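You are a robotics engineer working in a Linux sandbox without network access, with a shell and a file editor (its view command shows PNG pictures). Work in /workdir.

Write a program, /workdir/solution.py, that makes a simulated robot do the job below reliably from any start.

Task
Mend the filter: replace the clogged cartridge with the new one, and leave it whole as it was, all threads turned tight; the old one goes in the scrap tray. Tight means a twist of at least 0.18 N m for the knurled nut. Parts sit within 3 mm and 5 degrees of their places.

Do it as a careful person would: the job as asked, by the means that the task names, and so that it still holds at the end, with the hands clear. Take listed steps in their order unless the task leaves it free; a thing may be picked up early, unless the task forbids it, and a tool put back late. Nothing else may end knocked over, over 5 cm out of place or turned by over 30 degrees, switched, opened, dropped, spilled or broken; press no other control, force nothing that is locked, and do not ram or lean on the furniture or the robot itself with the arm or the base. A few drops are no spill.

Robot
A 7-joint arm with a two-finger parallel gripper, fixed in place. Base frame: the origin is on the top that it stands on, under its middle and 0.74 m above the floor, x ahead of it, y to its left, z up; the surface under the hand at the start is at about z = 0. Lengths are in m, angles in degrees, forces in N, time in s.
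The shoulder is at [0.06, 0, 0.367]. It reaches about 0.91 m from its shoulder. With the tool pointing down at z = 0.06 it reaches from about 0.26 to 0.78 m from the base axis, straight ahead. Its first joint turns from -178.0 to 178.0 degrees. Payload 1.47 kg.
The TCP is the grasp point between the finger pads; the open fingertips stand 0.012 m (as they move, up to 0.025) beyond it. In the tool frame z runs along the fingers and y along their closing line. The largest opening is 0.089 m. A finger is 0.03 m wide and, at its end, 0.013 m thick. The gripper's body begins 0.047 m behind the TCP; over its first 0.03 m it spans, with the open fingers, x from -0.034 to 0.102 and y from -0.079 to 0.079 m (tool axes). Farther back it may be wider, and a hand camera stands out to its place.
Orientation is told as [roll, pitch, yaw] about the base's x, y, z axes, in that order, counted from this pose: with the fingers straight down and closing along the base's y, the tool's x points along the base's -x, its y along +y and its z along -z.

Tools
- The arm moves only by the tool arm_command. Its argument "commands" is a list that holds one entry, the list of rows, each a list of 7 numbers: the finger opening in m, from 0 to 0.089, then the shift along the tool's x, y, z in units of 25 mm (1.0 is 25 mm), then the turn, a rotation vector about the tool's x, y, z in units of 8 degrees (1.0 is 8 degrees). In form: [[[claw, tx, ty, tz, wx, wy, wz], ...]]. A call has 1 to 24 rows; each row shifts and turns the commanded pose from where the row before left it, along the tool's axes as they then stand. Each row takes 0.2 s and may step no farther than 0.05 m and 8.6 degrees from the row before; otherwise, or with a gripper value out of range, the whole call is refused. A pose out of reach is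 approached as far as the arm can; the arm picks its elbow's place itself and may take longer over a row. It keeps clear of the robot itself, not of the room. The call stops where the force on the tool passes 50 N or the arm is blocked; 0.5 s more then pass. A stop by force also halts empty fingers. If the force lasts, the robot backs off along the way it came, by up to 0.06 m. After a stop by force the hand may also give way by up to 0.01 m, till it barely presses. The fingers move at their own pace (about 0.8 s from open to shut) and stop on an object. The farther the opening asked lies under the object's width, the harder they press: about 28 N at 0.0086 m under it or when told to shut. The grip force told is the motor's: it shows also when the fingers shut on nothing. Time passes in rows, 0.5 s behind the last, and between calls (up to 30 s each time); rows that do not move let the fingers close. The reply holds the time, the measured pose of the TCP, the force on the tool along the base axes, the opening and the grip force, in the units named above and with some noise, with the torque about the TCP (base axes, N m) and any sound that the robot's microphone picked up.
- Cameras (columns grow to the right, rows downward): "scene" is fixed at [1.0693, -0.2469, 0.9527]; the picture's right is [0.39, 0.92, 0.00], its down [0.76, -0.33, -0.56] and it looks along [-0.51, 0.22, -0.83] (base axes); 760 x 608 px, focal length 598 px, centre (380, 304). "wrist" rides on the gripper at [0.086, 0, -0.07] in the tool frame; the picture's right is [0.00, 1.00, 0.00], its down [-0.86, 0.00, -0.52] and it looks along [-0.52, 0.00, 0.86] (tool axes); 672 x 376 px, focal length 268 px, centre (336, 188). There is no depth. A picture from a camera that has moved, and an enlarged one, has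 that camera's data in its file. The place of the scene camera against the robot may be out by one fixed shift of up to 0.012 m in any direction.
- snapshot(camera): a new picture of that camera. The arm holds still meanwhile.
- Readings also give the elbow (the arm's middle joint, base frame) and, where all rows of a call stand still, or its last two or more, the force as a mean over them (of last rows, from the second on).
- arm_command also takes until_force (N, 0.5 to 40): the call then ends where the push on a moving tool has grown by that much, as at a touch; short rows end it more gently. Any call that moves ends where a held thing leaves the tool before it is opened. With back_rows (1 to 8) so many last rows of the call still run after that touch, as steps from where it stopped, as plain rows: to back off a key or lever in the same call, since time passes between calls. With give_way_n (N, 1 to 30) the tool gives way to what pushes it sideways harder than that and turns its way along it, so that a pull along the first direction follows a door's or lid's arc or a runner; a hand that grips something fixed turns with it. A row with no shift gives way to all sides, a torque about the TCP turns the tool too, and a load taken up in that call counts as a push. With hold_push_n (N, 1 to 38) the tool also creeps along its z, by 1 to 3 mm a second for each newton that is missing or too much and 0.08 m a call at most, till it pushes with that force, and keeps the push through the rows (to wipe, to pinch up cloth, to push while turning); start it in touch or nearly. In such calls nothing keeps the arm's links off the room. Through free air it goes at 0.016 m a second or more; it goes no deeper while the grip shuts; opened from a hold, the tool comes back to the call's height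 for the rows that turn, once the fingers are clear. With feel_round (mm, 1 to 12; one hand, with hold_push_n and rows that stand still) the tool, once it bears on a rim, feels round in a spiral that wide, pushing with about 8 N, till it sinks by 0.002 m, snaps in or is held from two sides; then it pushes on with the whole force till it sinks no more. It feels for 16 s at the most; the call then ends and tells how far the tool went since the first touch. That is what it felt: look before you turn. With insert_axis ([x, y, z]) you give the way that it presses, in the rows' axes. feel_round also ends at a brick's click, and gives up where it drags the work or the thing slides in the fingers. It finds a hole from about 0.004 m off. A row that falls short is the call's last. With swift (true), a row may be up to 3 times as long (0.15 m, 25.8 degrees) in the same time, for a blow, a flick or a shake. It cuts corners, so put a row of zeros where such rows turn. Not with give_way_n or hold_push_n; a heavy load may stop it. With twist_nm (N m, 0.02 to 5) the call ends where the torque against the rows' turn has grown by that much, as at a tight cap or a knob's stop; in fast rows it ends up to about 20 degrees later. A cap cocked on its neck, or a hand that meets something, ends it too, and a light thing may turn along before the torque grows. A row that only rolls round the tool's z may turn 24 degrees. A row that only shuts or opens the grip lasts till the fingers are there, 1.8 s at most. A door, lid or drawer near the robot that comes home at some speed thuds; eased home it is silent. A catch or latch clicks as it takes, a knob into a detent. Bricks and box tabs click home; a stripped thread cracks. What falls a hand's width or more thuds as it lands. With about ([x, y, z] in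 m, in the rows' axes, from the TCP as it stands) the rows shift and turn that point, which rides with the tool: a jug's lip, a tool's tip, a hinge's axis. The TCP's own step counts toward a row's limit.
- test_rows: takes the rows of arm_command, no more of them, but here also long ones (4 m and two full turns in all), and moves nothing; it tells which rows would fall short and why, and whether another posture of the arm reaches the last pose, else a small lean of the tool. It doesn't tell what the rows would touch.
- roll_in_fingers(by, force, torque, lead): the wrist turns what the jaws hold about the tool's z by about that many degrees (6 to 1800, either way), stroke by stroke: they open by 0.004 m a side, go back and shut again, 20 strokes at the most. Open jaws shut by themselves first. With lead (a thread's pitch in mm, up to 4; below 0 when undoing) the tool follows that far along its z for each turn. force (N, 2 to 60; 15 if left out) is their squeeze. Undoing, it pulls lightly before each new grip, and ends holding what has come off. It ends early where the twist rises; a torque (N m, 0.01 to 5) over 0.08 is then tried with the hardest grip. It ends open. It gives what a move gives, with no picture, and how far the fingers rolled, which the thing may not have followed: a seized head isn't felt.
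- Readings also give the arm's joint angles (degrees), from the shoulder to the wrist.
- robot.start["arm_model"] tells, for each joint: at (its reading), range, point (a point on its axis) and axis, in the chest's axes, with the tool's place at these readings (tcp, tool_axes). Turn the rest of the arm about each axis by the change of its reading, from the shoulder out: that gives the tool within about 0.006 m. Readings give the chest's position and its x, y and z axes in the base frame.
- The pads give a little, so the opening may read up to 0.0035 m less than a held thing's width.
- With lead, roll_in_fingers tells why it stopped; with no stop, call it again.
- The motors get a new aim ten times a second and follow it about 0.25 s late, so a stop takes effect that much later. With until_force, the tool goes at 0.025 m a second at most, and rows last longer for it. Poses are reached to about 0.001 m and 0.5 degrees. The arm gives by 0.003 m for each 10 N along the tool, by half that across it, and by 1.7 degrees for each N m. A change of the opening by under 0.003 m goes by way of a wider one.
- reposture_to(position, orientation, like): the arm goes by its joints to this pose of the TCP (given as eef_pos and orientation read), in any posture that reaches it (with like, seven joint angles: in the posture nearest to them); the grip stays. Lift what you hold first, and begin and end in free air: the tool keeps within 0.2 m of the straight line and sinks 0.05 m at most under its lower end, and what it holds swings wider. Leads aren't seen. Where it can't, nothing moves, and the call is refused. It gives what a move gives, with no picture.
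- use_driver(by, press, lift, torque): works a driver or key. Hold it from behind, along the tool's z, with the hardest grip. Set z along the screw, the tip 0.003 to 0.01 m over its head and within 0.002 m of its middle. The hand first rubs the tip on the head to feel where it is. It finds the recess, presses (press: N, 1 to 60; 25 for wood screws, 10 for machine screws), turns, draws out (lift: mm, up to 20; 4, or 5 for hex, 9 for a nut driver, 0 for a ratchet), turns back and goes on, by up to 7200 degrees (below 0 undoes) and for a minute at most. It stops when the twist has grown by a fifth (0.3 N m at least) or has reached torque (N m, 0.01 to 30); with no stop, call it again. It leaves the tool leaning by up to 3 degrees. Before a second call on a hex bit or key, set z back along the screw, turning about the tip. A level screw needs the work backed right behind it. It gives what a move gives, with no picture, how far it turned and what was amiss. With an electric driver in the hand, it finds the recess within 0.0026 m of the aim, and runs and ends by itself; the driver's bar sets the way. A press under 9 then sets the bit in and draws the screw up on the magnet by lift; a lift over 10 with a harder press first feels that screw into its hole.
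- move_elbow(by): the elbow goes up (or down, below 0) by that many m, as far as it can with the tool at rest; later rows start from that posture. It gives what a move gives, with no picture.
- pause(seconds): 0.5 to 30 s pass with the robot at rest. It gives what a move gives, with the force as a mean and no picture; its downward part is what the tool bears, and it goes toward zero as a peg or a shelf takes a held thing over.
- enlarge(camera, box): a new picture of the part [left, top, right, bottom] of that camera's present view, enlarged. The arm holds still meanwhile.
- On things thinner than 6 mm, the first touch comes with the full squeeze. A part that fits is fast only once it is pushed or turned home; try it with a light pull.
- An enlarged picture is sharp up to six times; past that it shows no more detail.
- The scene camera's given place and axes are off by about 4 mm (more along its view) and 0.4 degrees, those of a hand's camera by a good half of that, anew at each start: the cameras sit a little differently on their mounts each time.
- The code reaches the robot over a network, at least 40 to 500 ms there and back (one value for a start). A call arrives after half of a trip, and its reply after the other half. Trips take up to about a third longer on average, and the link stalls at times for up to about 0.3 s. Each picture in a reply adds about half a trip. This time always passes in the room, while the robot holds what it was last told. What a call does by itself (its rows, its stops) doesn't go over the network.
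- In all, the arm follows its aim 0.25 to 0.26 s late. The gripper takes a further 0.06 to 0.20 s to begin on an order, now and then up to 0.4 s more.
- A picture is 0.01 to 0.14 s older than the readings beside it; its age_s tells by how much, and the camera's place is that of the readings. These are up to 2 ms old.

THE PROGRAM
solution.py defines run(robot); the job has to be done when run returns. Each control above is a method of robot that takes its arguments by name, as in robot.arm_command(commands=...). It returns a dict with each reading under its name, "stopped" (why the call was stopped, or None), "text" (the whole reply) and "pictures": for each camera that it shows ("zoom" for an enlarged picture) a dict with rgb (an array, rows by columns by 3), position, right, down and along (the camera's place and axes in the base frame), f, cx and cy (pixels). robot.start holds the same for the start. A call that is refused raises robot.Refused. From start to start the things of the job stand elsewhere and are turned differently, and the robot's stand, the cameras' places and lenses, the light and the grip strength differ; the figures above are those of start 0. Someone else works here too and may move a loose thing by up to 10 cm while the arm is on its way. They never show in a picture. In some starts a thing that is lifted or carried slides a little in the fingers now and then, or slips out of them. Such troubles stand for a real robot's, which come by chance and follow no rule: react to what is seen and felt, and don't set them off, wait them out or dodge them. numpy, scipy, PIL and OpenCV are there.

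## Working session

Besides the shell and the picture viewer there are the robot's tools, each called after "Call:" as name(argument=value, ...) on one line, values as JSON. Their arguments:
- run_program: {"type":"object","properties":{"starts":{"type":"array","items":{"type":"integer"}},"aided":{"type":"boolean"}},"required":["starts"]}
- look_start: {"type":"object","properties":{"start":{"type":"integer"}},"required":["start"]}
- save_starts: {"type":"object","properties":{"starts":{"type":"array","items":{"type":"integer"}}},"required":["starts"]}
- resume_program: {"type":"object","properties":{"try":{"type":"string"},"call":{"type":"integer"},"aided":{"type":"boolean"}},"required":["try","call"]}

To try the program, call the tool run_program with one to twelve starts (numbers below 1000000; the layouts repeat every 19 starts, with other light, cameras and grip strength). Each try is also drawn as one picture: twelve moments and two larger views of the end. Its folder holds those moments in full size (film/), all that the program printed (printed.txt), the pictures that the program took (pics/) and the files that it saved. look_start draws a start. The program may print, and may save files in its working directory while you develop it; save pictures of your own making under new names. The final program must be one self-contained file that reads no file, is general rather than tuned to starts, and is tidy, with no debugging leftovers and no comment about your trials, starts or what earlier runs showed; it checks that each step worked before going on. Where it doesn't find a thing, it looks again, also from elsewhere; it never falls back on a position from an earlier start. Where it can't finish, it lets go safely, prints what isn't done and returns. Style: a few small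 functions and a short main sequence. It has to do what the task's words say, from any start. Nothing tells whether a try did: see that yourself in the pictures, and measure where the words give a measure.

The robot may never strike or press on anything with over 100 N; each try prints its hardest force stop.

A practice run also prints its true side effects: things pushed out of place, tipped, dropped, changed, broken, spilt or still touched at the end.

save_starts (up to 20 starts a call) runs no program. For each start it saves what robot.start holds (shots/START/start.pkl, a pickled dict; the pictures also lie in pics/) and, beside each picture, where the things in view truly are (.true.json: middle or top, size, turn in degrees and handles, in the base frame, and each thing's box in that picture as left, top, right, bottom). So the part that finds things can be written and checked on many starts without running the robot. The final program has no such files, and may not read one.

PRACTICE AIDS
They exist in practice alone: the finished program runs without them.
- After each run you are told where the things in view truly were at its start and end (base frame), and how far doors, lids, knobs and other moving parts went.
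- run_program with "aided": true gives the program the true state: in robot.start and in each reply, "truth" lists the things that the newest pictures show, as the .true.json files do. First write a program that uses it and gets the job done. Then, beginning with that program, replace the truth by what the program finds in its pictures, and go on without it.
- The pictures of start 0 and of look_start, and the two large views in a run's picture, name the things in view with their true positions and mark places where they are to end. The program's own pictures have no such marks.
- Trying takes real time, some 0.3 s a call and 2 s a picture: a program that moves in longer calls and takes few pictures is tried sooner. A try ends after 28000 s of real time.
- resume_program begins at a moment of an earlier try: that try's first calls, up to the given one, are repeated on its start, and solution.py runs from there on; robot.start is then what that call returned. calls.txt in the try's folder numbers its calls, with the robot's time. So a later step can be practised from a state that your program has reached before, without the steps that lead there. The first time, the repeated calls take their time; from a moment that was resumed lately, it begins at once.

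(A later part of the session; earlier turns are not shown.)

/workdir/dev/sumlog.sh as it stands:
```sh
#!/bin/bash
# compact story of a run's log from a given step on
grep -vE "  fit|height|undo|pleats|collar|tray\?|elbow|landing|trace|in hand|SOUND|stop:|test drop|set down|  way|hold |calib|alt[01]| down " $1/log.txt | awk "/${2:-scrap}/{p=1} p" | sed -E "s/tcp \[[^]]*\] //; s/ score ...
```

```bash
cd /workdir; sed -n 800,1180p dev/src.py
```

```text
    """The tilt at which a part held at this lean is let go on the bench: nearly upright, or else by quarter turns."""
    quarters = np.ceil((abs(lean - 15) - 62) / 90)
    return np.where(quarters, -90 * np.sign(lean) * quarters, np.clip(np.clip(lean, -15, 30) - lean, -15, 15))


def slant_cost(pitch):
    """The hand may slant farther with its camera up than with its camera down."""
    return np.interp(pitch, [-90, -30, 0, 45, 60, 90], [20, 0.04, 0, 0.05, 0.1, 10])


def plan_grasp(bench, part, pose):
    """The best grasp's score, the part, its pose turned to the closing line that suits the hand, and the lean."""
    has_bar, upright, leans = part.name == HOOD.name, tilt_of(pose) < 15, np.array(part.leans)
    if upright and not has_bar and not is_on_bench(part, pose):
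        return 0, part, Pose(pose.p, cartridge_seat(bench.housing).R), 0
    ends = (0, 180) if 'cartridge' in part.name else (0,)
    flips, spins = np.array(list(product(ends, range(0, 360, 180 if has_bar else 5)))).T[..., None]
    R = pose.R @ about('x', flips) @ about('z', spins)
    tops = middle_of(part, pose) + part.height / 2 * R[..., 2]
    tools, tilts = grasp_of(part, Pose(tops, R), leans), release_tilt(leans)
    flaws = (slant_cost(np.degrees(np.arctan2(tools.R[..., 2, 0], -tools.R[..., 2, 2]))) + 3 * abs(tools.R[..., 2, 1])
             + slant_cost(leans + tilts) + 0.0025 * abs(tilts) + 0.001 * spins * has_bar * upright)
    bench.vacate(part, pose)
    scores = bench.ease_of(part, tools) - flaws
    i, k = best_of(scores)
    dbg.way(bench, part, (i, k))  #dbg
    return scores[i, k], part, Pose(tops[i, 0], R[i, 0]), leans[k]


def pick(arm, bench, part, pose):
    """Come down on the part, see that it is still there, grip it and lift it clear."""
    _, part, pose, lean = max((plan_grasp(bench, *grip) for grip in grips_of(part, pose)), key=itemgetter(0))
    dbg.log('pick', part.name, 'lean', lean, 'turn', turn_of(pose), 'tilt', tilt_of(pose), 'width', part.width)  #dbg
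    hover, arm.dropped = raised(grasp_of(part, pose, lean), 0.06), None
    arm.travel(hover)
    arm.open(part.width + 0.022)
    arm.lower(hover)
    upward = abs(pose.R[2])
    share, pose = best_fit([arm.look(middle_of(part, pose), part.size)], part, [pose],
                           np.r_[0.005 * (1.1 - upward), 3 * upward])
    if share < 0.4:
        raise Failure(f'the {part.name} is no longer where it was seen')
    grasp = grasp_of(part, pose, lean)
    arm.lower(raised(grasp, 0.03))
    arm.settle(raised(grasp, 0.03))
    arm.lower(grasp)
    arm.settle(grasp)
    arm.hold = compose(inverse(grasp), pose)
    arm.grip(part)
    if arm.move(raised(arm.pose, 0.035), 0.004, until_force=15):
        arm.open(part.width + 0.022)
        raise Failure(f'the {part.name} does not come free')


def carry(arm, bench, goal):
    """Take the held part to above the goal, no higher than what stands on the way asks."""
    way, body = arm.way_to(goal, 0.011), np.r_[HAND, arm.load()]
    points = np.array([p + body @ R.T for p, R in way])
    needed = np.array([p[2] for p, _ in way]) + (bench.heights()[cell_of(points)] + 0.01 - points[..., 2]).max(1)
    needed[[0, -1]] = np.maximum(needed[[0, -1]], [arm.pose.p[2], goal.p[2] + 0.05])
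    rows = np.arange(len(way))
    levels = (needed - 0.02 * abs(rows - rows[:, None])).max(1)
    levels = np.minimum(np.maximum.accumulate(levels), np.maximum.accumulate(levels[::-1])[::-1])
    way = [Pose(at_height(p, level), R) for (p, R), level in zip(way, levels)]
    dbg.log('carry', arm.held.name, len(way), '%.2f m' % distance(way[0].p, goal.p), levels[np.linspace(0, len(way) - 1, 7).astype(int)] - goal.p[2] * 0)  #dbg
    dbg.maybe_drop(arm, way)  #dbg
    if arm.follow(arm.way_to(way[0], 0.015) + way[1:]):
        dbg.log('MET carrying', arm.pose.p, np.round(arm.joints))  #dbg
        raise Failure('the hand met something on its way')


def best_place(arm, bench, spots, merit, tilts):
    """The pose in which to put the held part on one of the spots; laid down, it must be easy to take at a slant."""
    part, lean = arm.held, lean_of(arm.hold)
    R = facing(spots[:, None, None], 0, TURNS[:, None]).R @ about('y', tilts)
    p = at_height(spots[:, None, None] + part.height / 2 * R[..., :2, 2], 0) + depth_of(part, R)[..., None] * UP
    tools = compose(Pose(p, R), inverse(arm.hold))
    scores = merit[:, None, None] - 0.002 * abs(tilts)
    if abs(tilts[0]) > 45 and part is not NUT:
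        slant = about('y', np.clip(lean, -40, 60) - lean)
        scores = scores + bench.ease_of(part, Pose(tools.p, tools.R @ slant))
    best = best_of(scores + bench.ease_of(part, tools))
    dbg.way(bench, part, best)  #dbg
    return Pose(p[best], R[best])


def place_on_bench(arm, bench):
    part, tilt = arm.held, release_tilt(lean_of(arm.hold))
    merit = bench.merits(part, (0.8 * part.size - part.radius) * (abs(tilt) > 45)) - 0.25 * distance(GRID, arm.pose.p)
    spots = GRID[::4, ::4][np.isfinite(merit[::4, ::4])]
    return best_place(arm, bench, spots, merit[cell_of(spots)], np.array([tilt])) if len(spots) else None


def place_in_tray(arm, bench):
    tray = find_tray(bench.views)
    if tray is not None:
        spots = GRID[distance(GRID, tray) < 0.02]
        return best_place(arm, bench, spots, -0.3 * distance(spots, tray), np.arange(0, 35, 5))


def is_free(view, surface, point, radius):
    """Whether all that the view shows round the point is the wanted surface."""
    shown = np.isfinite(view.plan(blurred(view.colour['dark'], 2), 0)) & (distance(GRID, point) < radius)
    dbg.log('landing', shown.sum(), np.sum(view.plan(surface(view), 0)[shown] < 0.5))  #dbg
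    return np.sum(view.plan(surface(view), 0)[shown] < 0.5) <= 0.15 * shown.sum()


def lands(arm, bench, pose, surface):
    """Carry the held part to the pose, see that the place is still free, and lower it; tells whether it got down."""
    part, tool = arm.held, compose(pose, inverse(arm.hold))
    dbg.log('place', part.name, pose.p, 'tilt', tilt_of(pose), 'turn', turn_of(pose))  #dbg
    carry(arm, bench, tool)
    if (is_free(arm.look_past(), surface, middle_of(part, pose), part.radius + 0.012)
            and not arm.move(raised(tool, 0.025), 0.005, until_force=4) and arm.touch_down(tool) < 0.014):
        dbg.log('set down', part.name, arm.pose.p[2] - tool.p[2])  #dbg
        return True
    dbg.event('LANDING', part.name, arm.pose.p[2] - tool.p[2])  #dbg
    bench.mishaps.append(tool)
    return False


def set_down(choose, surface, arm, bench):
    """Leave the held part at the place that choose finds, looking round anew when two places have failed."""
    part = arm.held
    for centre in lookouts(bench.housing.p):
        for _ in range(2):
            pose = choose(arm, bench)
            if pose and lands(arm, bench, pose, surface):
                arm.open(part.width + 0.022)
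                return squared(part, pose, 45)
        bench.survey(arm, centre)
    raise Failure(f'no place was found for the {part.name}')


park = partial(set_down, place_on_bench, lambda view: view.surfaces()[0])
scrap = partial(set_down, place_in_tray, lambda view: view.colour['red'] > 0.08)


def aim_at(arm, seat):
    """Measure how the held part sits in the fingers; gives the tool's pose that brings it to the seat."""
    part, guess = arm.held, compose(arm.pose, arm.hold)
    view = arm.look(guess.p - 0.2 * part.height * UP, 0.7 * part.size)
    share, pose = best_fit([view], part, [raised(guess, -slide) for slide in (0, 0.005, 0.01)],
                           [0.003, 0.001, 0.004, 0.5, 2, 1 * (part is HOOD)])
    dbg.log('hold', part.name, compose(inverse(arm.pose), pose).p * 1000, turn_vector(compose(inverse(arm.pose), pose).R @ DOWN), share)  #dbg
    dbg.truth('   in hand', part.name, arm)  #dbg
    if share > 0.4:
        arm.hold = compose(inverse(arm.pose), pose)
    return compose(seat, inverse(arm.hold))


def insert(seat, depth, arm, bench):
    """Lower the held part to its seat, over a stud or spigot that it meets at this depth above it."""
    part = arm.held
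    carry(arm, bench, compose(seat, inverse(arm.hold)))
    goal = aim_at(arm, seat)
    for _ in range(4):
        arm.lower(raised(goal, depth + 0.008))
        goal = aim_at(arm, seat)
        arm.settle(raised(goal, depth + 0.004))
        left = arm.touch_down(goal, 5)
        dbg.log('touch', part.name, left * 1000, (arm.pose.p - goal.p)[:2] * 1000)  #dbg
        if left > depth - 0.005:
            arm.send([[0] * 6] * 5, hold_push_n=5, feel_round=4, insert_axis=(-UP @ arm.pose.R).tolist())
            left = arm.pose.p[2] - goal.p[2]
            dbg.log('feel', part.name, left * 1000, (arm.pose.p - goal.p)[:2] * 1000)  #dbg
        if 0.003 < left < depth - 0.003:
            left = arm.touch_down(Pose(at_height(arm.pose.p, goal.p[2]), arm.pose.R), 10)
            dbg.log('push', part.name, left * 1000, (arm.pose.p - goal.p)[:2] * 1000)  #dbg
        if left < 0.004:
            arm.open(part.width + 0.016)
            return seat
        dbg.event('INSERT', part.name, left)  #dbg
        arm.glide(Pose(at_height(arm.pose.p, goal.p[2] + depth + 0.008), arm.pose.R), 0.004)
    raise Failure(f'the {part.name} does not go to its seat')


# ---------------------------------------------------------------- the nuts

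def over_nut(arm, stud, turn):
    """Put the open fingers round the nut on this stud; tells how far the nut stands above its seat."""
    seat = facing(stud, NUT_SEAT, turn)
    hover = raised(grasp_of(NUT, seat), 0.047)
    arm.open(NUT.width + 0.025)
    arm.travel(hover)
    share, nut = best_fit([arm.look(stud, 0.028)], NUT, [seat, raised(seat, THREAD_LENGTH)], [1e-4, 1e-4, 0.005, 0, 0, 0])
    dbg.log('height', (nut.p - stud) * 1000, share)  #dbg
    if share < 0.4:
        raise Failure('there is no nut on the stud')
    grasp = raised(grasp_of(NUT, seat), max(nut.p[2] - NUT_SEAT, 0))
    arm.hold = compose(inverse(grasp_of(NUT, seat)), seat)
    arm.open(NUT.width + 0.013)
    arm.lower(grasp)
    arm.settle(grasp)
    return nut.p[2] - NUT_SEAT


def unscrew(arm, stud):
    """Turn the nut off its stud and lift it clear."""
    for _ in range(TRIES):
        left = max(THREAD_LENGTH - over_nut(arm, stud, -70), 0)
        arm.roll(-360 * (left / PITCH + 1))
        dbg.nut('undo', arm, stud)  #dbg
        if arm.held and not arm.move(raised(arm.pose, 0.02), 0.004, until_force=10):
            return
    raise Failure('the nut does not come off')


def run_down(arm, stud):
    """Screw the nut to a quarter turn above the hood, counting the turns and checking the count by eye."""
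    left = THREAD_LENGTH
    for _ in range(TRIES):
        seen = over_nut(arm, stud, 70)
        left = left if abs(seen - left) < PITCH else seen
        rolled, stiff = arm.roll(max(360 * left / PITCH - 90, 6), torque=TIGHT)
        dbg.nut('down', arm, stud)  #dbg
        left -= PITCH * rolled / 360
        if left < (PITCH if stiff else 0.3 * PITCH):
            return
    raise Failure('the nut does not go down its thread')


def nip_up(arm, stud):
    """Turn the nut a little farther; tells whether it sits on the hood and bears the twist."""
    seated = over_nut(arm, stud, 70) < 1.5 * PITCH
    _, stiff = arm.roll(45, torque=TIGHT)
    dbg.nut('alt%d' % (distance(stud, SHOULDER) * 1000), arm, stud)  #dbg
    return seated and stiff


# ---------------------------------------------------------------- bringing a part to its place

def take(arm, bench, part, pose):
    """Get the part into the fingers: a nut on a stud is unscrewed, anything else is picked up."""
    for stud in studs_of(bench.housing):
        if part is NUT and distance(pose.p, stud) < 0.004 and abs(pose.p[2] - stud[2]) < 0.011:
            return unscrew(arm, stud)
    pick(arm, bench, part, pose)


def bring(job, part, pose, leave, arrived, twin=None):
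    """Find the part, take it and leave it, till it is seen to have arrived; gives its pose there.

    A part that could only be taken at a slant, or that would not go to its place, is first stood on the bench.
    """
    arm, bench = job.arm, job.bench
    for _ in range(TRIES):
        try:
            stuck = arm.held
            if not stuck:
                pose = find(arm, bench, part, pose, twin)
                if arrived(pose):
                    return pose
            bench.survey(arm, pose.p)
            if not stuck:
                take(arm, bench, part, pose)
            well_held = not stuck and arm.held is part and abs(lean_of(arm.hold) - 10) < 23
            pose = (leave if well_held else park)(arm, bench)
        except Failure as trouble:
            dbg.event('RETRY', trouble, arm.pose.p); dbg.trace()  #dbg
            print(f'Trying again: {trouble}.')
            bench.mishaps.append(arm.pose)
    raise Failure(f'the {part.name} does not get to its place')


def put_aside(job, part, pose, twin=None):
    def arrived(pose):
        return is_on_bench(part, pose) and distance(middle_of(part, pose), job.housing.p) > FILTER_RADIUS + part.radius

    return bring(job, part, pose, park, arrived, twin)


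def put_in(job, part, pose, seat, meets, twin=None):
    """Bring the part to its seat; it meets the stud or spigot when its top is at the given height."""
    def arrived(pose):
        return np.linalg.norm(pose.p - seat.p) < 0.003 and tilt_of(pose) < 5

    return bring(job, part, pose, partial(insert, seat, meets - seat.p[2]), arrived, twin)


# ---------------------------------------------------------------- the steps

def find_the_filter(job):
    arm = job.arm
    scene = View(arm.robot.start['pictures']['scene'])
    rough = nut_pair([scene])
    in_view = scene.p - scene.R[:, 2] * scene.p[2] / scene.R[2, 2]
    for centre in [*([rough.p] if rough else []), *lookouts(in_view)]:
        arm.white = None
        views = look_round(arm, centre)
        arm.white, rough = views[0].white, nut_pair(views)
        job.housing = rough and calibrate(arm, rough)
        if job.housing:
            job.bench = Bench(job.housing)
            return
    raise Lost('the filter with its two nuts is not to be seen')


def take_the_nuts_off(job):
    """Unscrew the nuts and lay them on the bench, keeping the best place there free for the hood."""
    job.bench.survey(job.arm, job.housing.p)
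    job.bench.reserved = distance(GRID, GRID[best_of(job.bench.merits(HOOD))]) < 0.085
    job.nuts = [facing(stud, NUT_SEAT) for stud in studs_of(job.housing)]
    for k in (0, 1):
        job.nuts[k] = put_aside(job, NUT, job.nuts[k], twin=job.nuts[1 - k])
    job.bench.reserved = False


def take_the_hood_off(job):
    job.hood = put_aside(job, HOOD, job.housing)


def scrap_the_clogged_cartridge(job):
    """Stand the old cartridge in the tray; one that fell into it is taken up again and set down."""
    def arrived(pose):
        tray = find_tray(look_round(job.arm, pose.p)) if is_on_bench(OLD, pose) and job.arm.dropped is not OLD else None
        return tray is not None and distance(middle_of(OLD, pose), tray) < 0.06

    bring(job, OLD, cartridge_seat(job.housing), scrap, arrived)


def put_the_new_cartridge_in(job):
    put_in(job, NEW, None, cartridge_seat(job.housing), SPIGOT_TIP + NEW.height)


def put_the_hood_on(job):
    put_in(job, HOOD, job.hood, job.housing, STUD_TIP + 0.008)


def put_the_nuts_on(job):
    for k, stud in enumerate(studs_of(job.housing)):
        start = facing(stud, NUT_SEAT + THREAD_LENGTH)
        job.nuts[k] = put_in(job, NUT, job.nuts[k], start, STUD_TIP + NUT.height, twin=job.nuts[1 - k])
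        run_down(job.arm, stud)


def tighten_the_nuts(job):
    """Turn the nuts by turns, so that the hood stays level, till both have borne the twist in three rounds."""
    rounds = 0
    for _ in range(2 * TRIES):
        rounds += all([nip_up(job.arm, stud) for stud in studs_of(job.housing)])
        if rounds == 3:
            return
    raise Failure('the nuts do not get tight')


def clear_the_hand(job):
    """Leave whatever is held on the bench, and take the hand away."""
    arm = job.arm
    for _ in range(3):
        try:
            if arm.held:
                job.bench.survey(arm, job.housing.p)
                park(arm, job.bench)
            arm.withdraw()
            return arm.rise(0.28)
        except (Failure, arm.robot.Refused) as trouble:
            print(f'The hand is not clear: {trouble}.')


def run(robot):
    robot = dbg.wrap(robot)  #dbg
    job = SimpleNamespace(arm=Arm(robot))
    to_do = [find_the_filter, take_the_nuts_off, take_the_hood_off, scrap_the_clogged_cartridge,
             put_the_new_cartridge_in, put_the_hood_on, put_the_nuts_on, tighten_the_nuts]
    try:
        while to_do:
            dbg.log('=====', to_do[0].__name__)  #dbg
            to_do[0](job)
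            to_do.pop(0)
        print('The filter is mended.')
    except (Failure, Lost, robot.Refused) as trouble:
        dbg.trace()  #dbg
        print(f'Stopped: {trouble}. Not done:', ', '.join(step.__name__.replace('_', ' ') for step in to_do))
    clear_the_hand(job)
```

```bash
cd /workdir; for s in 101 103 104; do echo "=== $s"; cat runs/038_start$s/printed.txt | head -5; dev/sumlog.sh runs/038_start$s DROPPED 170 | head -70; done
```

```text
=== 101
FAILED the nut does not get to its place
 348.6 DROPPED {((0.596, 0.354, 0.008), 180)}
 353.4 guess nut [0.5386 0.2882 0.016] tilt 0
 376.0 guess nut [0.36 0.33 0.144] tilt 0 score 0.0949
 376.0 guess nut [0.594 0.354 0.014] tilt 0 score 0.0486
 390.2 found nut [0.5954 0.3539 0.0087] tilt 180
 390.2    truth nut true [('knu', [0.596, 0.354, 0.008], -157.0, 180), ('knu', [0.358, 0.33, 0.133], -135.0, 0)]
 400.7 pick nut lean 150 turn -152 tilt 180
 429.3 place nut [0.6034 0.3792 0.014] tilt 90 turn 29.65
 429.3 carry nut 27 0.00 m [0.1361 0.1684 0.1763 0.1773 0.1773 0.1773 0.181]
 459.6 guess nut [0.6034 0.3792 0.014] tilt 90
 470.5 found nut [0.6032 0.3706 0.017] tilt 90
 470.5    truth nut true [('knu', [0.603, 0.37, 0.014], -26.0, 90), ('knu', [0.358, 0.33, 0.133], -135.0, 0)]
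 480.8 pick nut lean 95 turn 29.74 tilt 90
 498.3 MET [0.6081 0.3796 0.0326] [0.6084 0.3805 0.0452] {'until_force': 6} [36 59 -2 76 8 42 -36]
 498.3 !! RETRY the hand met something on its way [0.6084 0.3805 0.0452]
 503.8 guess nut [0.6067 0.3778 0.017] tilt 90
 514.0 found nut [0.6032 0.3706 0.0174] tilt 90
 514.0    truth nut true [('knu', [0.603, 0.37, 0.014], -26.0, 90), ('knu', [0.358, 0.33, 0.133], -135.0, 0)]
 526.2 pick nut lean 140 turn 29.82 tilt 90
 556.7 place nut [0.4989 0.4999 0.014] tilt 90 turn -79.32
 556.7 carry nut 26 0.18 m [0.1882 0.1979 0.1988 0.1991 0.199 0.1978 0.1558]
 586.3 guess nut [0.4989 0.4999 0.014] tilt 90
 596.1 found nut [0.4892 0.5006 0.0151] tilt 90
 596.1    truth nut true [('knu', [0.49, 0.5, 0.014], -121.0, 90), ('knu', [0.358, 0.33, 0.133], -135.0, 0)]
 608.8 pick nut lean -90 turn 100.5 tilt 90
 642.5 place nut [0.5692 0.2939 0.014] tilt 90 turn 100.8
 642.5 carry nut 23 0.22 m [0.1169 0.1769 0.1969 0.1969 0.1969 0.1969 0.1352]
 665.1 guess nut [0.5692 0.2939 0.014] tilt 90
 674.9 found nut [0.5624 0.2972 0.0149] tilt 90
 674.9    truth nut true [('knu', [0.563, 0.297, 0.014], -140.0, 90), ('knu', [0.358, 0.33, 0.133], -135.0, 0)]
 687.4 pick nut lean -90 turn 100.9 tilt 90
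 716.4 place nut [0.5446 0.2971 0.014] tilt 90 turn -10.14
 716.4 carry nut 15 0.03 m [0.114 0.1141 0.114 0.1137 0.1135 0.1131 0.113]
 735.8 guess nut [0.5446 0.2971 0.014] tilt 90
 746.3 found nut [0.5494 0.3039 0.0151] tilt 90
 746.3    truth nut true [('knu', [0.549, 0.304, 0.014], 111.0, 90), ('knu', [0.358, 0.33, 0.133], -135.0, 0)]
 756.5 pick nut lean -85 turn -10.62 tilt 90
 784.5 place nut [0.5452 0.2958 0.014] tilt 90 turn 0
 784.5 carry nut 5 0.01 m [0.1152 0.1152 0.1147 0.1113 0.1113 0.1108 0.1102]
 802.0 guess nut [0.5452 0.2958 0.014] tilt 90
 812.6 found nut [0.5459 0.3089 0.016] tilt 90
 812.6    truth nut true [('knu', [0.546, 0.308, 0.014], 121.0, 90), ('knu', [0.358, 0.33, 0.133], -135.0, 0)]
 824.1 pick nut lean -90 turn -1.223 tilt 90
 851.8 place nut [0.5452 0.2958 0.014] tilt 90 turn 0
 851.8 carry nut 5 0.01 m [0.114 0.114 0.1138 0.1135 0.1135 0.1133 0.113]
 869.8 guess nut [0.5452 0.2958 0.014] tilt 90
 880.7 found nut [0.5516 0.2993 0.014] tilt 90
 880.7    truth nut true [('knu', [0.552, 0.299, 0.014], 121.0, 90), ('knu', [0.358, 0.33, 0.133], -135.0, 0)]
 890.9 pick nut lean -90 turn 0.0598 tilt 90
 920.6 place nut [0.5332 0.2958 0.014] tilt 90 turn 0
 920.6 carry nut 5 0.01 m [0.1157 0.1157 0.115 0.1117 0.1117 0.0917 0.08]
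 937.2 guess nut [0.5332 0.2958 0.014] tilt 90
 948.0 found nut [0.5433 0.2954 0.0149] tilt 90
 948.0    truth nut true [('knu', [0.544, 0.295, 0.014], 122.0, 90), ('knu', [0.358, 0.33, 0.133], -135.0, 0)]
 958.4 pick nut lean -90 turn 0.5746 tilt 90
 989.8 place nut [0.5332 0.2958 0.014] tilt 90 turn 0
 989.8 carry nut 5 0.01 m [0.1136 0.1136 0.1134 0.1133 0.1133 0.1131 0.0931]
1006.2 guess nut [0.5332 0.2958 0.014] tilt 90
1016.9 found nut [0.5393 0.3005 0.0142] tilt 90
1016.9    truth nut true [('knu', [0.54, 0.3, 0.014], 122.0, 90), ('knu', [0.358, 0.33, 0.133], -135.0, 0)]
1028.8 pick nut lean -90 turn 0.9381 tilt 90
1057.0 place nut [0.5332 0.2958 0.014] tilt 90 turn 0
1057.0 carry nut 5 0.00 m [0.0655 0.0655 0.0655 0.0655 0.0655 0.0655 0.08]
1072.6 guess nut [0.5332 0.2958 0.014] tilt 90
1083.5 found nut [0.542 0.2966 0.014] tilt 90
1083.5    truth nut true [('knu', [0.542, 0.297, 0.014], 122.0, 90), ('knu', [0.358, 0.33, 0.133], -135.0, 0)]
1093.7 pick nut lean -90 turn 0.4231 tilt 90
1124.5 place nut [0.5452 0.2958 0.014] tilt 90 turn 0
1124.5 carry nut 5 0.01 m [0.1132 0.1132 0.1132 0.1131 0.1131 0.1131 0.113]
1142.2 guess nut [0.5452 0.2958 0.014] tilt 90
=== 103
FAILED the nut does not get to its place
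 421.4 DROPPED {((0.14, 0.319, 0.008), 180)}
 426.6 guess nut [0.2269 0.4556 0.016] tilt 0
 449.1 guess nut [0.141 0.318 0.014] tilt 0 score 0.0994
 467.3 found nut [0.1386 0.319 0.0085] tilt 180
 467.3    truth nut true [('knu', [0.33, 0.358, 0.133], 45.0, 0), ('knu', [0.14, 0.319, 0.008], 33.0, 180)]
 479.3 pick nut lean 150 turn 20.98 tilt 180
 505.7 place nut [0.1601 0.5775 0.014] tilt 90 turn 89.22
 505.7 carry nut 25 0.25 m [0.0666 0.1176 0.141 0.1607 0.1758 0.1911 0.1698]
 519.8 short [0.1899 0.5719 0.0422] [0.1946 0.5784 0.0522] [35 75 37 72 19 66 -126]
 521.7 !! LANDING nut 0.036
 521.7 place nut [0.1122 0.4543 0.014] tilt 90 turn 109.1
 521.7 carry nut 14 0.13 m [0.1632 0.1836 0.1848 0.1849 0.1848 0.1839 0.1572]
 536.7 !! LANDING nut 0.0227
 554.6 place nut [0.3788 0.5922 0.014] tilt 90 turn -29.66
 554.6 carry nut 37 0.17 m [0.3611 0.2411 0.2018 0.1992 0.1947 0.1659 0.1659]
 580.7 short [0.3577 0.5731 0.2] [0.3515 0.5773 0.1978] [96 35 -30 110 -109 22 146]
 586.2 guess nut [0.3788 0.5922 0.014] tilt 90
 598.5 found nut [0.3756 0.5799 0.0153] tilt 90
 598.5    truth nut true [('knu', [0.33, 0.358, 0.133], 45.0, 0), ('knu', [0.376, 0.58, 0.014], -58.0, 90)]
 608.9 pick nut lean 105 turn -29.48 tilt 90
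 629.9 MET [0.382 0.583 0.031] [0.3826 0.5833 0.054] {'until_force': 6} [72 54 -12 90 4 24 31]
 629.9 !! RETRY the hand met something on its way [0.3826 0.5833 0.054]
 635.2 guess nut [0.3824 0.5841 0.0153] tilt 90
 645.6 found nut [0.3755 0.5797 0.0151] tilt 90
 645.6    truth nut true [('knu', [0.33, 0.358, 0.133], 45.0, 0), ('knu', [0.376, 0.58, 0.014], -58.0, 90)]
 658.1 pick nut lean 85 turn -29.51 tilt 90
 679.3 place nut [0.3636 0.5951 0.014] tilt 90 turn 0
 679.3 carry nut 5 0.02 m [0.1075 0.1075 0.1082 0.0882 0.0882 0.0799 0.0799]
 696.0 guess nut [0.3636 0.5951 0.014] tilt 90
 707.1 found nut [0.3663 0.5853 0.0143] tilt 90
 707.1    truth nut true [('knu', [0.33, 0.358, 0.133], 45.0, 0), ('knu', [0.367, 0.586, 0.014], -27.0, 90)]
 717.5 pick nut lean 90 turn 1.057 tilt 90
 749.1 place nut [0.3623 0.5956 0.014] tilt 90 turn 9.881
 749.1 carry nut 5 0.01 m [0.0656 0.0656 0.0656 0.0656 0.0656 0.0656 0.08]
 765.1 guess nut [0.3623 0.5956 0.014] tilt 90
 775.7 found nut [0.3605 0.5884 0.0143] tilt 90
 775.7    truth nut true [('knu', [0.33, 0.358, 0.133], 45.0, 0), ('knu', [0.361, 0.589, 0.014], -17.0, 90)]
 786.2 pick nut lean 90 turn 9.46 tilt 90
 816.8 place nut [0.3623 0.5956 0.014] tilt 90 turn 9.881
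 816.8 carry nut 5 0.00 m [0.0651 0.0651 0.0651 0.0651 0.0651 0.0651 0.08]
 833.2 guess nut [0.3623 0.5956 0.014] tilt 90
 843.8 found nut [0.3576 0.59 0.014] tilt 90
 843.8    truth nut true [('knu', [0.33, 0.358, 0.133], 45.0, 0), ('knu', [0.358, 0.591, 0.014], -17.0, 90)]
 854.2 pick nut lean 90 turn 9.807 tilt 90
 875.2 place nut [0.3623 0.5956 0.014] tilt 90 turn 9.881
 875.2 carry nut 5 0.00 m [0.0652 0.0652 0.0652 0.0652 0.0652 0.0652 0.08]
 891.2 guess nut [0.3623 0.5956 0.014] tilt 90
 901.8 found nut [0.3599 0.5891 0.0153] tilt 90
 901.8    truth nut true [('knu', [0.33, 0.358, 0.133], 45.0, 0), ('knu', [0.361, 0.589, 0.014], -17.0, 90)]
 912.2 pick nut lean 90 turn 10.31 tilt 90
 939.2 place nut [0.3623 0.5956 0.014] tilt 90 turn 9.881
 939.2 carry nut 5 0.00 m [0.0656 0.0656 0.0656 0.0656 0.0656 0.0656 0.08]
 955.5 guess nut [0.3623 0.5956 0.014] tilt 90
 966.1 found nut [0.3592 0.5876 0.0146] tilt 90
 966.1    truth nut true [('knu', [0.33, 0.358, 0.133], 45.0, 0), ('knu', [0.36, 0.588, 0.014], -17.0, 90)]
 976.5 pick nut lean 90 turn 9.336 tilt 90
1000.7 place nut [0.3623 0.5956 0.014] tilt 90 turn 9.881
1000.7 carry nut 5 0.00 m [0.0657 0.0657 0.0657 0.0657 0.0657 0.0657 0.08]
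1016.6 guess nut [0.3623 0.5956 0.014] tilt 90
1027.4 found nut [0.3602 0.5886 0.014] tilt 90
1027.4    truth nut true [('knu', [0.33, 0.358, 0.133], 45.0, 0), ('knu', [0.361, 0.589, 0.014], -17.0, 90)]
1037.7 pick nut lean 90 turn 9.876 tilt 90
1068.4 place nut [0.3623 0.5956 0.014] tilt 90 turn 9.881
1068.4 carry nut 5 0.00 m [0.0652 0.0652 0.0652 0.0652 0.0652 0.0652 0.08]
1084.5 guess nut [0.3623 0.5956 0.014] tilt 90
1095.3 found nut [0.3594 0.5885 0.014] tilt 90
1095.3    truth nut true [('knu', [0.33, 0.358, 0.133], 45.0, 0), ('knu', [0.36, 0.589, 0.014], -17.0, 90)]
1105.7 pick nut lean 90 turn 9.771 tilt 90
1132.6 place nut [0.3623 0.5956 0.014] tilt 90 turn 9.881
1132.6 carry nut 5 0.00 m [0.0656 0.0656 0.0656 0.0656 0.0656 0.0656 0.08]
=== 104
[0] 22 s; FAILED the nut does not get to its place
 417.8 DROPPED {((0.405, 0.051, 0.008), 0)}
 425.3 guess nut [0.4081 0.0365 0.016] tilt 0
 439.6 found nut [0.4053 0.0513 0.008] tilt 0
 439.6    truth nut true [('knu', [0.614, 0.18, 0.133], -180.0, 0), ('knu', [0.405, 0.051, 0.008], 62.0, 0)]
 455.5 pick nut lean 0 turn 4.449 tilt 0
 501.1 DROPPED {((0.507, 0.107, 0.008), 180)}
 513.3 guess nut [0.4053 0.0513 0.016] tilt 0
 544.9 guess nut [0.507 0.108 0.014] tilt 0 score 0.0999
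 562.4 found nut [0.5072 0.1073 0.0082] tilt 180
 562.4    truth nut true [('knu', [0.614, 0.18, 0.133], -180.0, 0), ('knu', [0.507, 0.107, 0.008], 159.0, 180)]
 576.2 pick nut lean 150 turn -114.6 tilt 180
 620.3 place nut [0.7142 0.1131 0.014] tilt 90 turn 29.65
 620.3 carry nut 24 0.18 m [0.1959 0.1974 0.1989 0.1989 0.195 0.1771 0.1365]
 647.7 guess nut [0.7142 0.1131 0.014] tilt 90
 663.7 found nut [0.7097 0.1065 0.0149] tilt 90
 663.7    truth nut true [('knu', [0.614, 0.18, 0.133], -180.0, 0), ('knu', [0.71, 0.106, 0.014], -51.0, 90)]
 679.1 pick nut lean 105 turn 29.38 tilt 90
 712.4 place nut [0.7277 0.0742 0.014] tilt 90 turn 9.882
 712.4 carry nut 6 0.04 m [0.1259 0.1259 0.1253 0.1248 0.1243 0.1238 0.1038]
 733.6 guess nut [0.7277 0.0742 0.014] tilt 90
 749.0 found nut [0.7206 0.0691 0.0143] tilt 90
 749.0    truth nut true [('knu', [0.614, 0.18, 0.133], -180.0, 0), ('knu', [0.721, 0.069, 0.014], -74.0, 90)]
 762.8 pick nut lean 90 turn 9.298 tilt 90
 796.6 place nut [0.704 0.0715 0.014] tilt 90 turn -9.877
 796.6 carry nut 5 0.02 m [0.0659 0.0659 0.0659 0.0659 0.0659 0.0659 0.08]
 816.4 guess nut [0.704 0.0715 0.014] tilt 90
 830.0 found nut [0.6967 0.068 0.0141] tilt 90
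 830.0    truth nut true [('knu', [0.614, 0.18, 0.133], -180.0, 0), ('knu', [0.697, 0.067, 0.014], -94.0, 90)]
 843.7 pick nut lean 90 turn -9.502 tilt 90
 878.2 place nut [0.704 0.0715 0.014] tilt 90 turn -9.877
 878.2 carry nut 5 0.00 m [0.0652 0.0652 0.0652 0.0652 0.0652 0.0652 0.08]
 897.6 guess nut [0.704 0.0715 0.014] tilt 90
 911.1 found nut [0.6974 0.0693 0.014] tilt 90
 911.1    truth nut true [('knu', [0.614, 0.18, 0.133], -180.0, 0), ('knu', [0.698, 0.069, 0.014], -94.0, 90)]
 924.7 pick nut lean 90 turn -9.55 tilt 90
 963.7 place nut [0.704 0.0715 0.014] tilt 90 turn -9.877
 963.7 carry nut 5 0.00 m [0.0655 0.0655 0.0655 0.0655 0.0655 0.0655 0.08]
 983.3 guess nut [0.704 0.0715 0.014] tilt 90
 997.0 found nut [0.6962 0.073 0.014] tilt 90
 997.0    truth nut true [('knu', [0.614, 0.18, 0.133], -180.0, 0), ('knu', [0.697, 0.072, 0.014], -94.0, 90)]
1010.8 pick nut lean 90 turn -10.02 tilt 90
1044.4 place nut [0.704 0.0715 0.014] tilt 90 turn -9.877
1044.4 carry nut 5 0.00 m [0.0654 0.0654 0.0654 0.0654 0.0654 0.0654 0.08]
1064.3 guess nut [0.704 0.0715 0.014] tilt 90
1078.0 found nut [0.6957 0.0722 0.0141] tilt 90
1078.0    truth nut true [('knu', [0.614, 0.18, 0.133], -180.0, 0), ('knu', [0.696, 0.072, 0.014], -94.0, 90)]
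1091.7 pick nut lean 90 turn -9.793 tilt 90
1125.5 place nut [0.704 0.0715 0.014] tilt 90 turn -9.877
1125.5 carry nut 5 0.00 m [0.0653 0.0653 0.0653 0.0653 0.0653 0.0653 0.08]
1145.0 guess nut [0.704 0.0715 0.014] tilt 90
1158.3 found nut [0.6957 0.0729 0.014] tilt 90
1158.3    truth nut true [('knu', [0.614, 0.18, 0.133], -180.0, 0), ('knu', [0.696, 0.072, 0.014], -93.0, 90)]
1171.9 pick nut lean 90 turn -9.166 tilt 90
1208.6 place nut [0.704 0.0715 0.014] tilt 90 turn -9.877
1208.6 carry nut 5 0.00 m [0.0658 0.0658 0.0658 0.0658 0.0658 0.0658 0.08]
1228.3 guess nut [0.704 0.0715 0.014] tilt 90
1241.9 found nut [0.6971 0.0725 0.0144] tilt 90
1241.9    truth nut true [('knu', [0.614, 0.18, 0.133], -180.0, 0), ('knu', [0.697, 0.072, 0.014], -94.0, 90)]
1255.8 pick nut lean 90 turn -10.07 tilt 90
1287.5 place nut [0.704 0.0715 0.014] tilt 90 turn -9.877
1287.5 carry nut 5 0.00 m [0.0653 0.0653 0.0653 0.0653 0.0653 0.0653 0.08]
1307.2 guess nut [0.704 0.0715 0.014] tilt 90
1320.5 found nut [0.6963 0.0725 0.014] tilt 90
1320.5    truth nut true [('knu', [0.614, 0.18, 0.133], -180.0, 0), ('knu', [0.697, 0.072, 0.014], -94.0, 90)]
1334.1 pick nut lean 90 turn -9.741 tilt 90
1370.7 place nut [0.704 0.0715 0.014] tilt 90 turn -9.877
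1370.7 carry nut 5 0.00 m [0.0654 0.0654 0.0654 0.0654 0.0654 0.0654 0.08]
1390.0 guess nut [0.704 0.0715 0.014] tilt 90
1403.8 found nut [0.6953 0.0731 0.014] tilt 90
1403.8    truth nut true [('knu', [0.614, 0.18, 0.133], -180.0, 0), ('knu', [0.696, 0.073, 0.014], -94.0, 90)]
```

```bash
cd /workdir; for s in 100 102 105 106 107 108 109 110 111; do echo "=== $s"; cat runs/038_start$s/printed.txt | tail -1 | cut -c1-200; dev/sumlog.sh runs/038_start$s DROPPED 150 | grep -vE "guess|carry|found" | sed -E "s/\('knu', \[[^]]*0.133\], [^)]*\),? ?//" | head -24; done
```

```text
=== 100
[180] 205 s; FAILED the nut does not get to its place
 351.4 DROPPED {((0.596, 0.555, 0.008), 180)}
 398.6    truth nut true [('knu', [0.596, 0.555, 0.008], 129.0, 180), ]
 412.2 pick nut lean 150 turn -147.5 tilt 180
 447.9 place nut [0.5107 0.4757 0.014] tilt 90 turn -79.31
 483.4    truth nut true [('knu', [0.507, 0.484, 0.014], -123.0, 90), ]
 496.9 pick nut lean 70 turn -80.56 tilt 90
 522.3 place nut [0.5177 0.4789 0.0191] tilt 15 turn -79.82
 556.6    truth nut true [('knu', [0.516, 0.482, 0.008], -81.0, 0), ]
 567.8 pick nut lean 0 turn -0.1977 tilt 0
 609.6 DROPPED {((0.649, 0.573, 0.014), 90)}
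 658.0    truth nut true [('knu', [0.649, 0.573, 0.014], -102.0, 90), ]
 671.9 pick nut lean 135 turn -55.02 tilt 90
 678.7 short [0.6479 0.5732 0.2004] [0.6313 0.5561 0.2197] [57 78 -20 23 -18 64 55]
 679.6 short [0.6479 0.5732 0.2004] [0.6324 0.557 0.2164] [57 79 -21 21 -18 65 58]
 680.5 short [0.6479 0.5732 0.2004] [0.6326 0.5579 0.2141] [57 80 -21 19 -18 65 59]
 680.5 !! RETRY the arm does not get to its goal [0.6326 0.5579 0.2141]
 691.6    truth nut true [('knu', [0.649, 0.573, 0.014], -102.0, 90), ]
 705.4 pick nut lean 135 turn -54.74 tilt 90
 709.3 short [0.648 0.5734 0.2011] [0.6337 0.5592 0.2186] [56 80 -20 20 -18 64 76]
 710.2 short [0.648 0.5734 0.2011] [0.6333 0.5593 0.2169] [57 79 -20 21 -19 64 76]
 711.1 short [0.648 0.5734 0.2011] [0.6343 0.5603 0.2148] [57 79 -20 22 -19 63 76]
 711.1 !! RETRY the arm does not get to its goal [0.6343 0.5603 0.2148]
 721.8    truth nut true [('knu', [0.649, 0.573, 0.014], -102.0, 90), ]
 734.8 pick nut lean -120 turn 125 tilt 90
=== 102
[0] 14 s; FAILED the nut does not get to its place
 367.5 DROPPED {((0.4, -0.537, 0.008), 0)}
 382.0    truth nut true [('knu', [0.4, -0.537, 0.008], -70.0, 0)]
 394.7 pick nut lean 0 turn 36.4 tilt 0
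 424.0 DROPPED {((0.324, -0.525, 0.016), 180)}
 462.9    truth nut true [('knu', [0.324, -0.525, 0.016], -143.0, 180)]
 475.8 pick nut lean 150 turn 69.83 tilt 180
 484.9 MET [0.3269 -0.5254 0.0997] [0.3292 -0.5244 0.157] {'until_force': 6} [-58 46 6 79 -31 74 -46]
 484.9 !! RETRY the hand met something on its way [0.3292 -0.5244 0.157]
 498.8    truth nut true [('knu', [0.324, -0.525, 0.016], -143.0, 180)]
 510.5 pick nut lean -180 turn 70.37 tilt 180
 519.5 MET [0.3238 -0.5256 0.0948] [0.3233 -0.5261 0.1475] {'until_force': 6} [-70 35 8 99 -7 46 -66]
 519.5 !! RETRY the hand met something on its way [0.3233 -0.5261 0.1475]
 532.6    truth nut true [('knu', [0.324, -0.525, 0.016], -143.0, 180)]
 544.8 pick nut lean -120 turn -95.14 tilt 180
 561.3 MET [0.3309 -0.5228 0.0958] [0.3325 -0.5234 0.1358] {'until_force': 6} [-42 59 -2 72 -50 86 136]
 561.3 !! RETRY the hand met something on its way [0.3325 -0.5234 0.1358]
 577.9    truth nut true [('knu', [0.324, -0.525, 0.016], -143.0, 180)]
 590.4 pick nut lean -180 turn -106.4 tilt 180
 599.4 MET [0.3238 -0.5256 0.0947] [0.3248 -0.5272 0.1477] {'until_force': 6} [-52 36 -13 98 10 47 100]
 599.4 !! RETRY the hand met something on its way [0.3248 -0.5272 0.1477]
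 613.1    truth nut true [('knu', [0.324, -0.525, 0.016], -143.0, 180)]
 625.5 pick nut lean 170 turn 44.59 tilt 180
 637.2 MET [0.3254 -0.5262 0.098] [0.326 -0.5257 0.1496] {'until_force': 6} [-66 40 7 88 -13 60 -35]
 637.2 !! RETRY the hand met something on its way [0.326 -0.5257 0.1496]
=== 105
FAILED the nut does not get to its place
 402.7 DROPPED {((0.247, 0.321, 0.014), 90)}
 450.1    truth nut true [('knu', [0.247, 0.321, 0.014], -94.0, 90), ]
 462.8 pick nut lean -115 turn 117 tilt 90
 485.2 MET [0.2504 0.3211 0.0308] [0.2503 0.321 0.0392] {'until_force': 6} [77 26 -14 143 -86 17 -27]
 485.2 !! RETRY the hand met something on its way [0.2503 0.321 0.0392]
 502.4    truth nut true [('knu', [0.247, 0.321, 0.014], -94.0, 90), ]
 515.7 pick nut lean -95 turn 117 tilt 90
 533.9 MET [0.2559 0.3208 0.0305] [0.2557 0.3201 0.0456] {'until_force': 6} [75 24 -12 149 8 5 -120]
 533.9 !! RETRY the hand met something on its way [0.2557 0.3201 0.0456]
 550.7    truth nut true [('knu', [0.247, 0.321, 0.014], -94.0, 90), ]
 565.4 pick nut lean 90 turn -62.7 tilt 90
 580.4 !! RETRY the nut is no longer where it was seen [0.2574 0.322 0.0916]
 598.7    truth nut true [('knu', [0.247, 0.321, 0.014], -94.0, 90), ]
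 612.4 pick nut lean -95 turn 117.5 tilt 90
 636.7 MET [0.2557 0.321 0.0311] [0.2559 0.3205 0.0465] {'until_force': 6} [75 24 -13 148 2 7 -115]
 636.7 !! RETRY the hand met something on its way [0.2559 0.3205 0.0465]
 653.8    truth nut true [('knu', [0.247, 0.321, 0.014], -94.0, 90), ]
 667.4 pick nut lean 90 turn -62.95 tilt 90
 682.2 !! RETRY the nut is no longer where it was seen [0.2595 0.3229 0.0925]
 697.7    truth nut true [('knu', [0.247, 0.321, 0.014], -94.0, 90), ]
 711.3 pick nut lean -95 turn 117.4 tilt 90
 735.0 MET [0.2558 0.3215 0.031] [0.2552 0.3219 0.047] {'until_force': 6} [75 24 -13 147 0 10 -113]
 735.0 !! RETRY the hand met something on its way [0.2552 0.3219 0.047]
 751.9    truth nut true [('knu', [0.247, 0.321, 0.014], -94.0, 90), ]
=== 106
FAILED the nut is no longer where it was seen
=== 107
[180] 153 s; FAILED the nut does not get to its place
 379.1 DROPPED {((0.292, 0.508, 0.008), 180)}
 424.5    truth nut true [('knu', [0.292, 0.508, 0.008], -29.0, 180), ]
 436.9 pick nut lean 150 turn -53.13 tilt 180
 466.9 place nut [0.3168 0.5435 0.014] tilt 90 turn 89.24
 531.7    truth nut true [('knu', [0.352, 0.526, 0.008], 22.0, 0), ]
 542.0 pick nut lean 0 turn -41.3 tilt 0
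 576.4 DROPPED {((0.281, 0.548, 0.008), 180)}
 621.3    truth nut true [('knu', [0.281, 0.548, 0.008], 124.0, 180), ]
 635.2 pick nut lean 150 turn -98.03 tilt 180
 649.4 MET [0.2832 0.5463 0.0606] [0.2844 0.5462 0.0676] {'until_force': 6} [68 48 -11 94 52 52 52]
 649.4 !! RETRY the hand met something on its way [0.2844 0.5462 0.0676]
 664.8    truth nut true [('knu', [0.281, 0.548, 0.008], 124.0, 180), ]
 675.2 pick nut lean -180 turn 6.445 tilt 180
 690.4 MET [0.2811 0.5468 0.056] [0.2808 0.5463 0.0763] {'until_force': 6} [72 44 -5 98 6 39 -10]
 690.4 !! RETRY the hand met something on its way [0.2808 0.5463 0.0763]
 706.0    truth nut true [('knu', [0.281, 0.548, 0.008], 124.0, 180), ]
 716.5 pick nut lean -180 turn -99.76 tilt 180
 735.2 MET [0.2812 0.5475 0.0564] [0.2805 0.5483 0.0717] {'until_force': 6} [82 46 -16 97 17 40 89]
 735.2 !! RETRY the hand met something on its way [0.2805 0.5483 0.0717]
 750.1    truth nut true [('knu', [0.281, 0.548, 0.008], 124.0, 180), ]
 760.4 pick nut lean 150 turn -61.28 tilt 180
 776.0 MET [0.2839 0.5475 0.0309] [0.284 0.5477 0.0566] {'until_force': 6} [62 60 -4 70 28 71 38]
 776.0 !! RETRY the hand met something on its way [0.284 0.5477 0.0566]
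 791.4    truth nut true [('knu', [0.281, 0.548, 0.008], 124.0, 180), ]
=== 108
[0] 18 s; FAILED the hand met something on its way
 350.1 DROPPED {((0.542, 0.021, 0.008), 0)}
 367.6    truth nut true [('knu', [0.542, 0.021, 0.008], -27.0, 0)]
 380.3 pick nut lean 0 turn -5.6 tilt 0
 399.8 MET [0.5419 0.0208 0.0279] [0.5424 0.0204 0.05] {'until_force': 6} [-1 33 3 124 -4 23 9]
 399.8 FAILED the hand met something on its way
=== 109
[0] 52 s; FAILED the nut does not get to its place
 378.3 DROPPED {((0.351, -0.166, 0.008), 0)}
 430.6    truth nut true [('knu', [0.351, -0.166, 0.008], -179.0, 0), ]
 442.7 pick nut lean 0 turn -44.72 tilt 0
 483.2 DROPPED {((0.328, -0.196, 0.014), 90)}
 536.0    truth nut true [('knu', [0.328, -0.196, 0.014], -149.0, 90), ]
 550.5 pick nut lean 60 turn 157.4 tilt 90
 581.5 MET [0.3176 -0.1813 0.0317] [0.318 -0.1815 0.0358] {'until_force': 6} [-32 21 0 154 -151 26 -2]
 581.5 !! RETRY the hand met something on its way [0.318 -0.1815 0.0358]
 601.1    truth nut true [('knu', [0.328, -0.196, 0.014], -149.0, 90), ]
 613.2 pick nut lean -90 turn -22.44 tilt 90
 629.8 MET [0.3227 -0.1882 0.0621] [0.3223 -0.188 0.0768] {'until_force': 6} [-35 11 -1 158 -6 12 28]
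 629.8 !! RETRY the hand met something on its way [0.3223 -0.188 0.0768]
 647.4    truth nut true [('knu', [0.328, -0.196, 0.014], -149.0, 90), ]
 659.5 pick nut lean -90 turn -22.69 tilt 90
 672.5 MET [0.322 -0.188 0.0921] [0.3225 -0.1887 0.1075] {'until_force': 6} [-36 3 1 159 1 18 22]
 672.5 !! RETRY the hand met something on its way [0.3225 -0.1887 0.1075]
 689.4    truth nut true [('knu', [0.328, -0.196, 0.014], -149.0, 90), ]
 701.6 pick nut lean 70 turn 157.5 tilt 90
 733.7 MET [0.3188 -0.1832 0.0305] [0.3174 -0.1817 0.0346] {'until_force': 6} [-90 31 44 154 -128 29 -49]
 733.7 !! RETRY the hand met something on its way [0.3174 -0.1817 0.0346]
 755.4    truth nut true [('knu', [0.328, -0.196, 0.014], -149.0, 90), ]
 769.0 pick nut lean -90 turn -22.58 tilt 90
 785.3 MET [0.3223 -0.1888 0.0624] [0.3215 -0.1876 0.0855] {'until_force': 6} [-54 9 16 159 -8 13 28]
 785.3 !! RETRY the hand met something on its way [0.3215 -0.1876 0.0855]
=== 110
FAILED the nut slipped out of the fingers
=== 111
FAILED the nut does not get to its place
 355.9 DROPPED {((0.112, -0.422, 0.008), 180)}
 399.9    truth nut true [('knu', [0.112, -0.422, 0.008], 154.0, 180)]
 410.7 pick nut lean 150 turn 79.85 tilt 180
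 431.2 MET [0.1143 -0.4213 0.031] [0.1142 -0.4219 0.053] {'until_force': 6} [-70 33 -3 125 -41 42 -33]
 431.2 !! RETRY the hand met something on its way [0.1142 -0.4219 0.053]
 446.8    truth nut true [('knu', [0.112, -0.422, 0.008], 154.0, 180)]
 457.3 pick nut lean 175 turn 88.25 tilt 180
 476.8 MET [0.1129 -0.4209 0.0283] [0.1134 -0.4217 0.049] {'until_force': 6} [-73 28 -8 137 -4 16 -82]
 476.8 !! RETRY the hand met something on its way [0.1134 -0.4217 0.049]
 492.0    truth nut true [('knu', [0.112, -0.422, 0.008], 154.0, 180)]
 502.6 pick nut lean 170 turn 55.3 tilt 180
 522.9 MET [0.1132 -0.4219 0.0291] [0.1137 -0.4219 0.052] {'until_force': 6} [-70 29 -10 132 -6 26 -45]
 522.9 !! RETRY the hand met something on its way [0.1137 -0.4219 0.052]
 537.9    truth nut true [('knu', [0.112, -0.422, 0.008], 154.0, 180)]
 548.4 pick nut lean 175 turn 88.64 tilt 180
 569.1 MET [0.1129 -0.4209 0.0284] [0.1133 -0.4208 0.0479] {'until_force': 6} [-68 28 -12 137 3 17 -87]
 569.1 !! RETRY the hand met something on its way [0.1133 -0.4208 0.0479]
 584.4    truth nut true [('knu', [0.112, -0.422, 0.008], 154.0, 180)]
 596.1 pick nut lean 150 turn 37.44 tilt 180
 617.4 MET [0.1139 -0.4234 0.0316] [0.1142 -0.4239 0.0539] {'until_force': 6} [-76 39 0 110 -17 58 -18]
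 617.4 !! RETRY the hand met something on its way [0.1142 -0.4239 0.0539]
 633.4    truth nut true [('knu', [0.112, -0.422, 0.008], 154.0, 180)]
 643.9 pick nut lean 175 turn 60.08 tilt 180
 664.0 MET [0.1128 -0.4218 0.0285] [0.1129 -0.4217 0.0511] {'until_force': 6} [-77 27 -5 135 -6 20 -52]
```

```bash
cd /workdir; for s in 101 105 107 108 111 109 102 103; do echo "== $s"; grep -nE "MET|  fit" runs/038_start$s/log.txt | grep -B1 -m1 MET | cut -c1-220; done; ls runs/038_start101 | head -20; cat dev/mont.py
```

```text
== 101
78: 493.0   fit032 nut 1 [0.5594 0.5029 -0.3232] tilt 90.0 share 1.00
79: 498.3 MET [0.6081 0.3796 0.0326] [0.6084 0.3805 0.0452] {'until_force': 6} [36 59 -2 76 8 42 -36]
== 105
65: 475.2   fit028 nut 1 [-0.1152 0.0743 -0.1655] tilt 90.0 share 0.94
66: 485.2 MET [0.2504 0.3211 0.0308] [0.2503 0.321 0.0392] {'until_force': 6} [77 26 -14 143 -86 17 -27]
== 107
109: 647.1   fit042 nut 1 [-0.7345 0.7271 0.0939] tilt 180.0 share 1.00
110: 649.4 MET [0.2832 0.5463 0.0606] [0.2844 0.5462 0.0676] {'until_force': 6} [68 48 -11 94 52 52 52]
== 108
62: 393.7   fit026 nut 1 [0.327 0.2121 -0.1026] tilt 0.0 share 1.00
63: 399.8 MET [0.5419 0.0208 0.0279] [0.5424 0.0204 0.05] {'until_force': 6} [-1 33 3 124 -4 23 9]
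== 111
65: 422.4   fit028 nut 1 [-0.345 -0.3592 -0.2201] tilt 180.0 share 0.94
66: 431.2 MET [0.1143 -0.4213 0.031] [0.1142 -0.4219 0.053] {'until_force': 6} [-70 33 -3 125 -41 42 -33]
== 109
84: 571.8   fit033 nut 1 [-0.9931 1.337 -0.9436] tilt 90.0 share 1.00
85: 581.5 MET [0.3176 -0.1813 0.0317] [0.318 -0.1815 0.0358] {'until_force': 6} [-32 21 0 154 -151 26 -2]
== 102
73: 462.9   fit031 nut 3 [-0.157 0.0568 -0.3237] tilt 177.2 share 0.77
78: 484.9 MET [0.3269 -0.5254 0.0997] [0.3292 -0.5244 0.157] {'until_force': 6} [-58 46 6 79 -31 74 -46]
== 103
98: 621.1   fit035 nut 1 [0.635 -0.0629 0.2014] tilt 90.0 share 1.00
99: 629.9 MET [0.382 0.583 0.031] [0.3826 0.5833 0.054] {'until_force': 6} [72 54 -12 90 4 24 31]
calls.txt
film
film.png
fit001_nut.jpg
fit002_nut.jpg
fit003_nut.jpg
fit004_nut.jpg
fit005_nut.jpg
fit006_nut.jpg
fit007_nut.jpg
fit008_nut.jpg
fit009_nut.jpg
fit010_nut.jpg
fit011_nut.jpg
fit012_nut.jpg
fit013_nut.jpg
fit014_nut.jpg
fit015_nut.jpg
fit016_nut.jpg
fit017_nut.jpg
import sys,glob
from PIL import Image,ImageDraw
def mont(files,out,cols=3,scale=1.0):
    ims=[Image.open(f).convert('RGB') for f in files]
    w,h=int(max(i.width for i in ims)*scale),int(max(i.height for i in ims)*scale)
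    M=Image.new('RGB',(w*cols,h*((len(ims)+cols-1)//cols)))
    for k,(f,i) in enumerate(zip(files,ims)):
        i=i.resize((int(i.width*scale),int(i.height*scale)),Image.LANCZOS); ImageDraw.Draw(i).text((3,3),f.replace('runs/','').replace('pics/',''),fill=(255,255,0))
        M.paste(i,(w*(k%cols),h*(k//cols)))
    M.save(out)
if __name__=='__main__': mont(sys.argv[3:],'/tmp/o.png',int(sys.argv[1]),float(sys.argv[2]))
```

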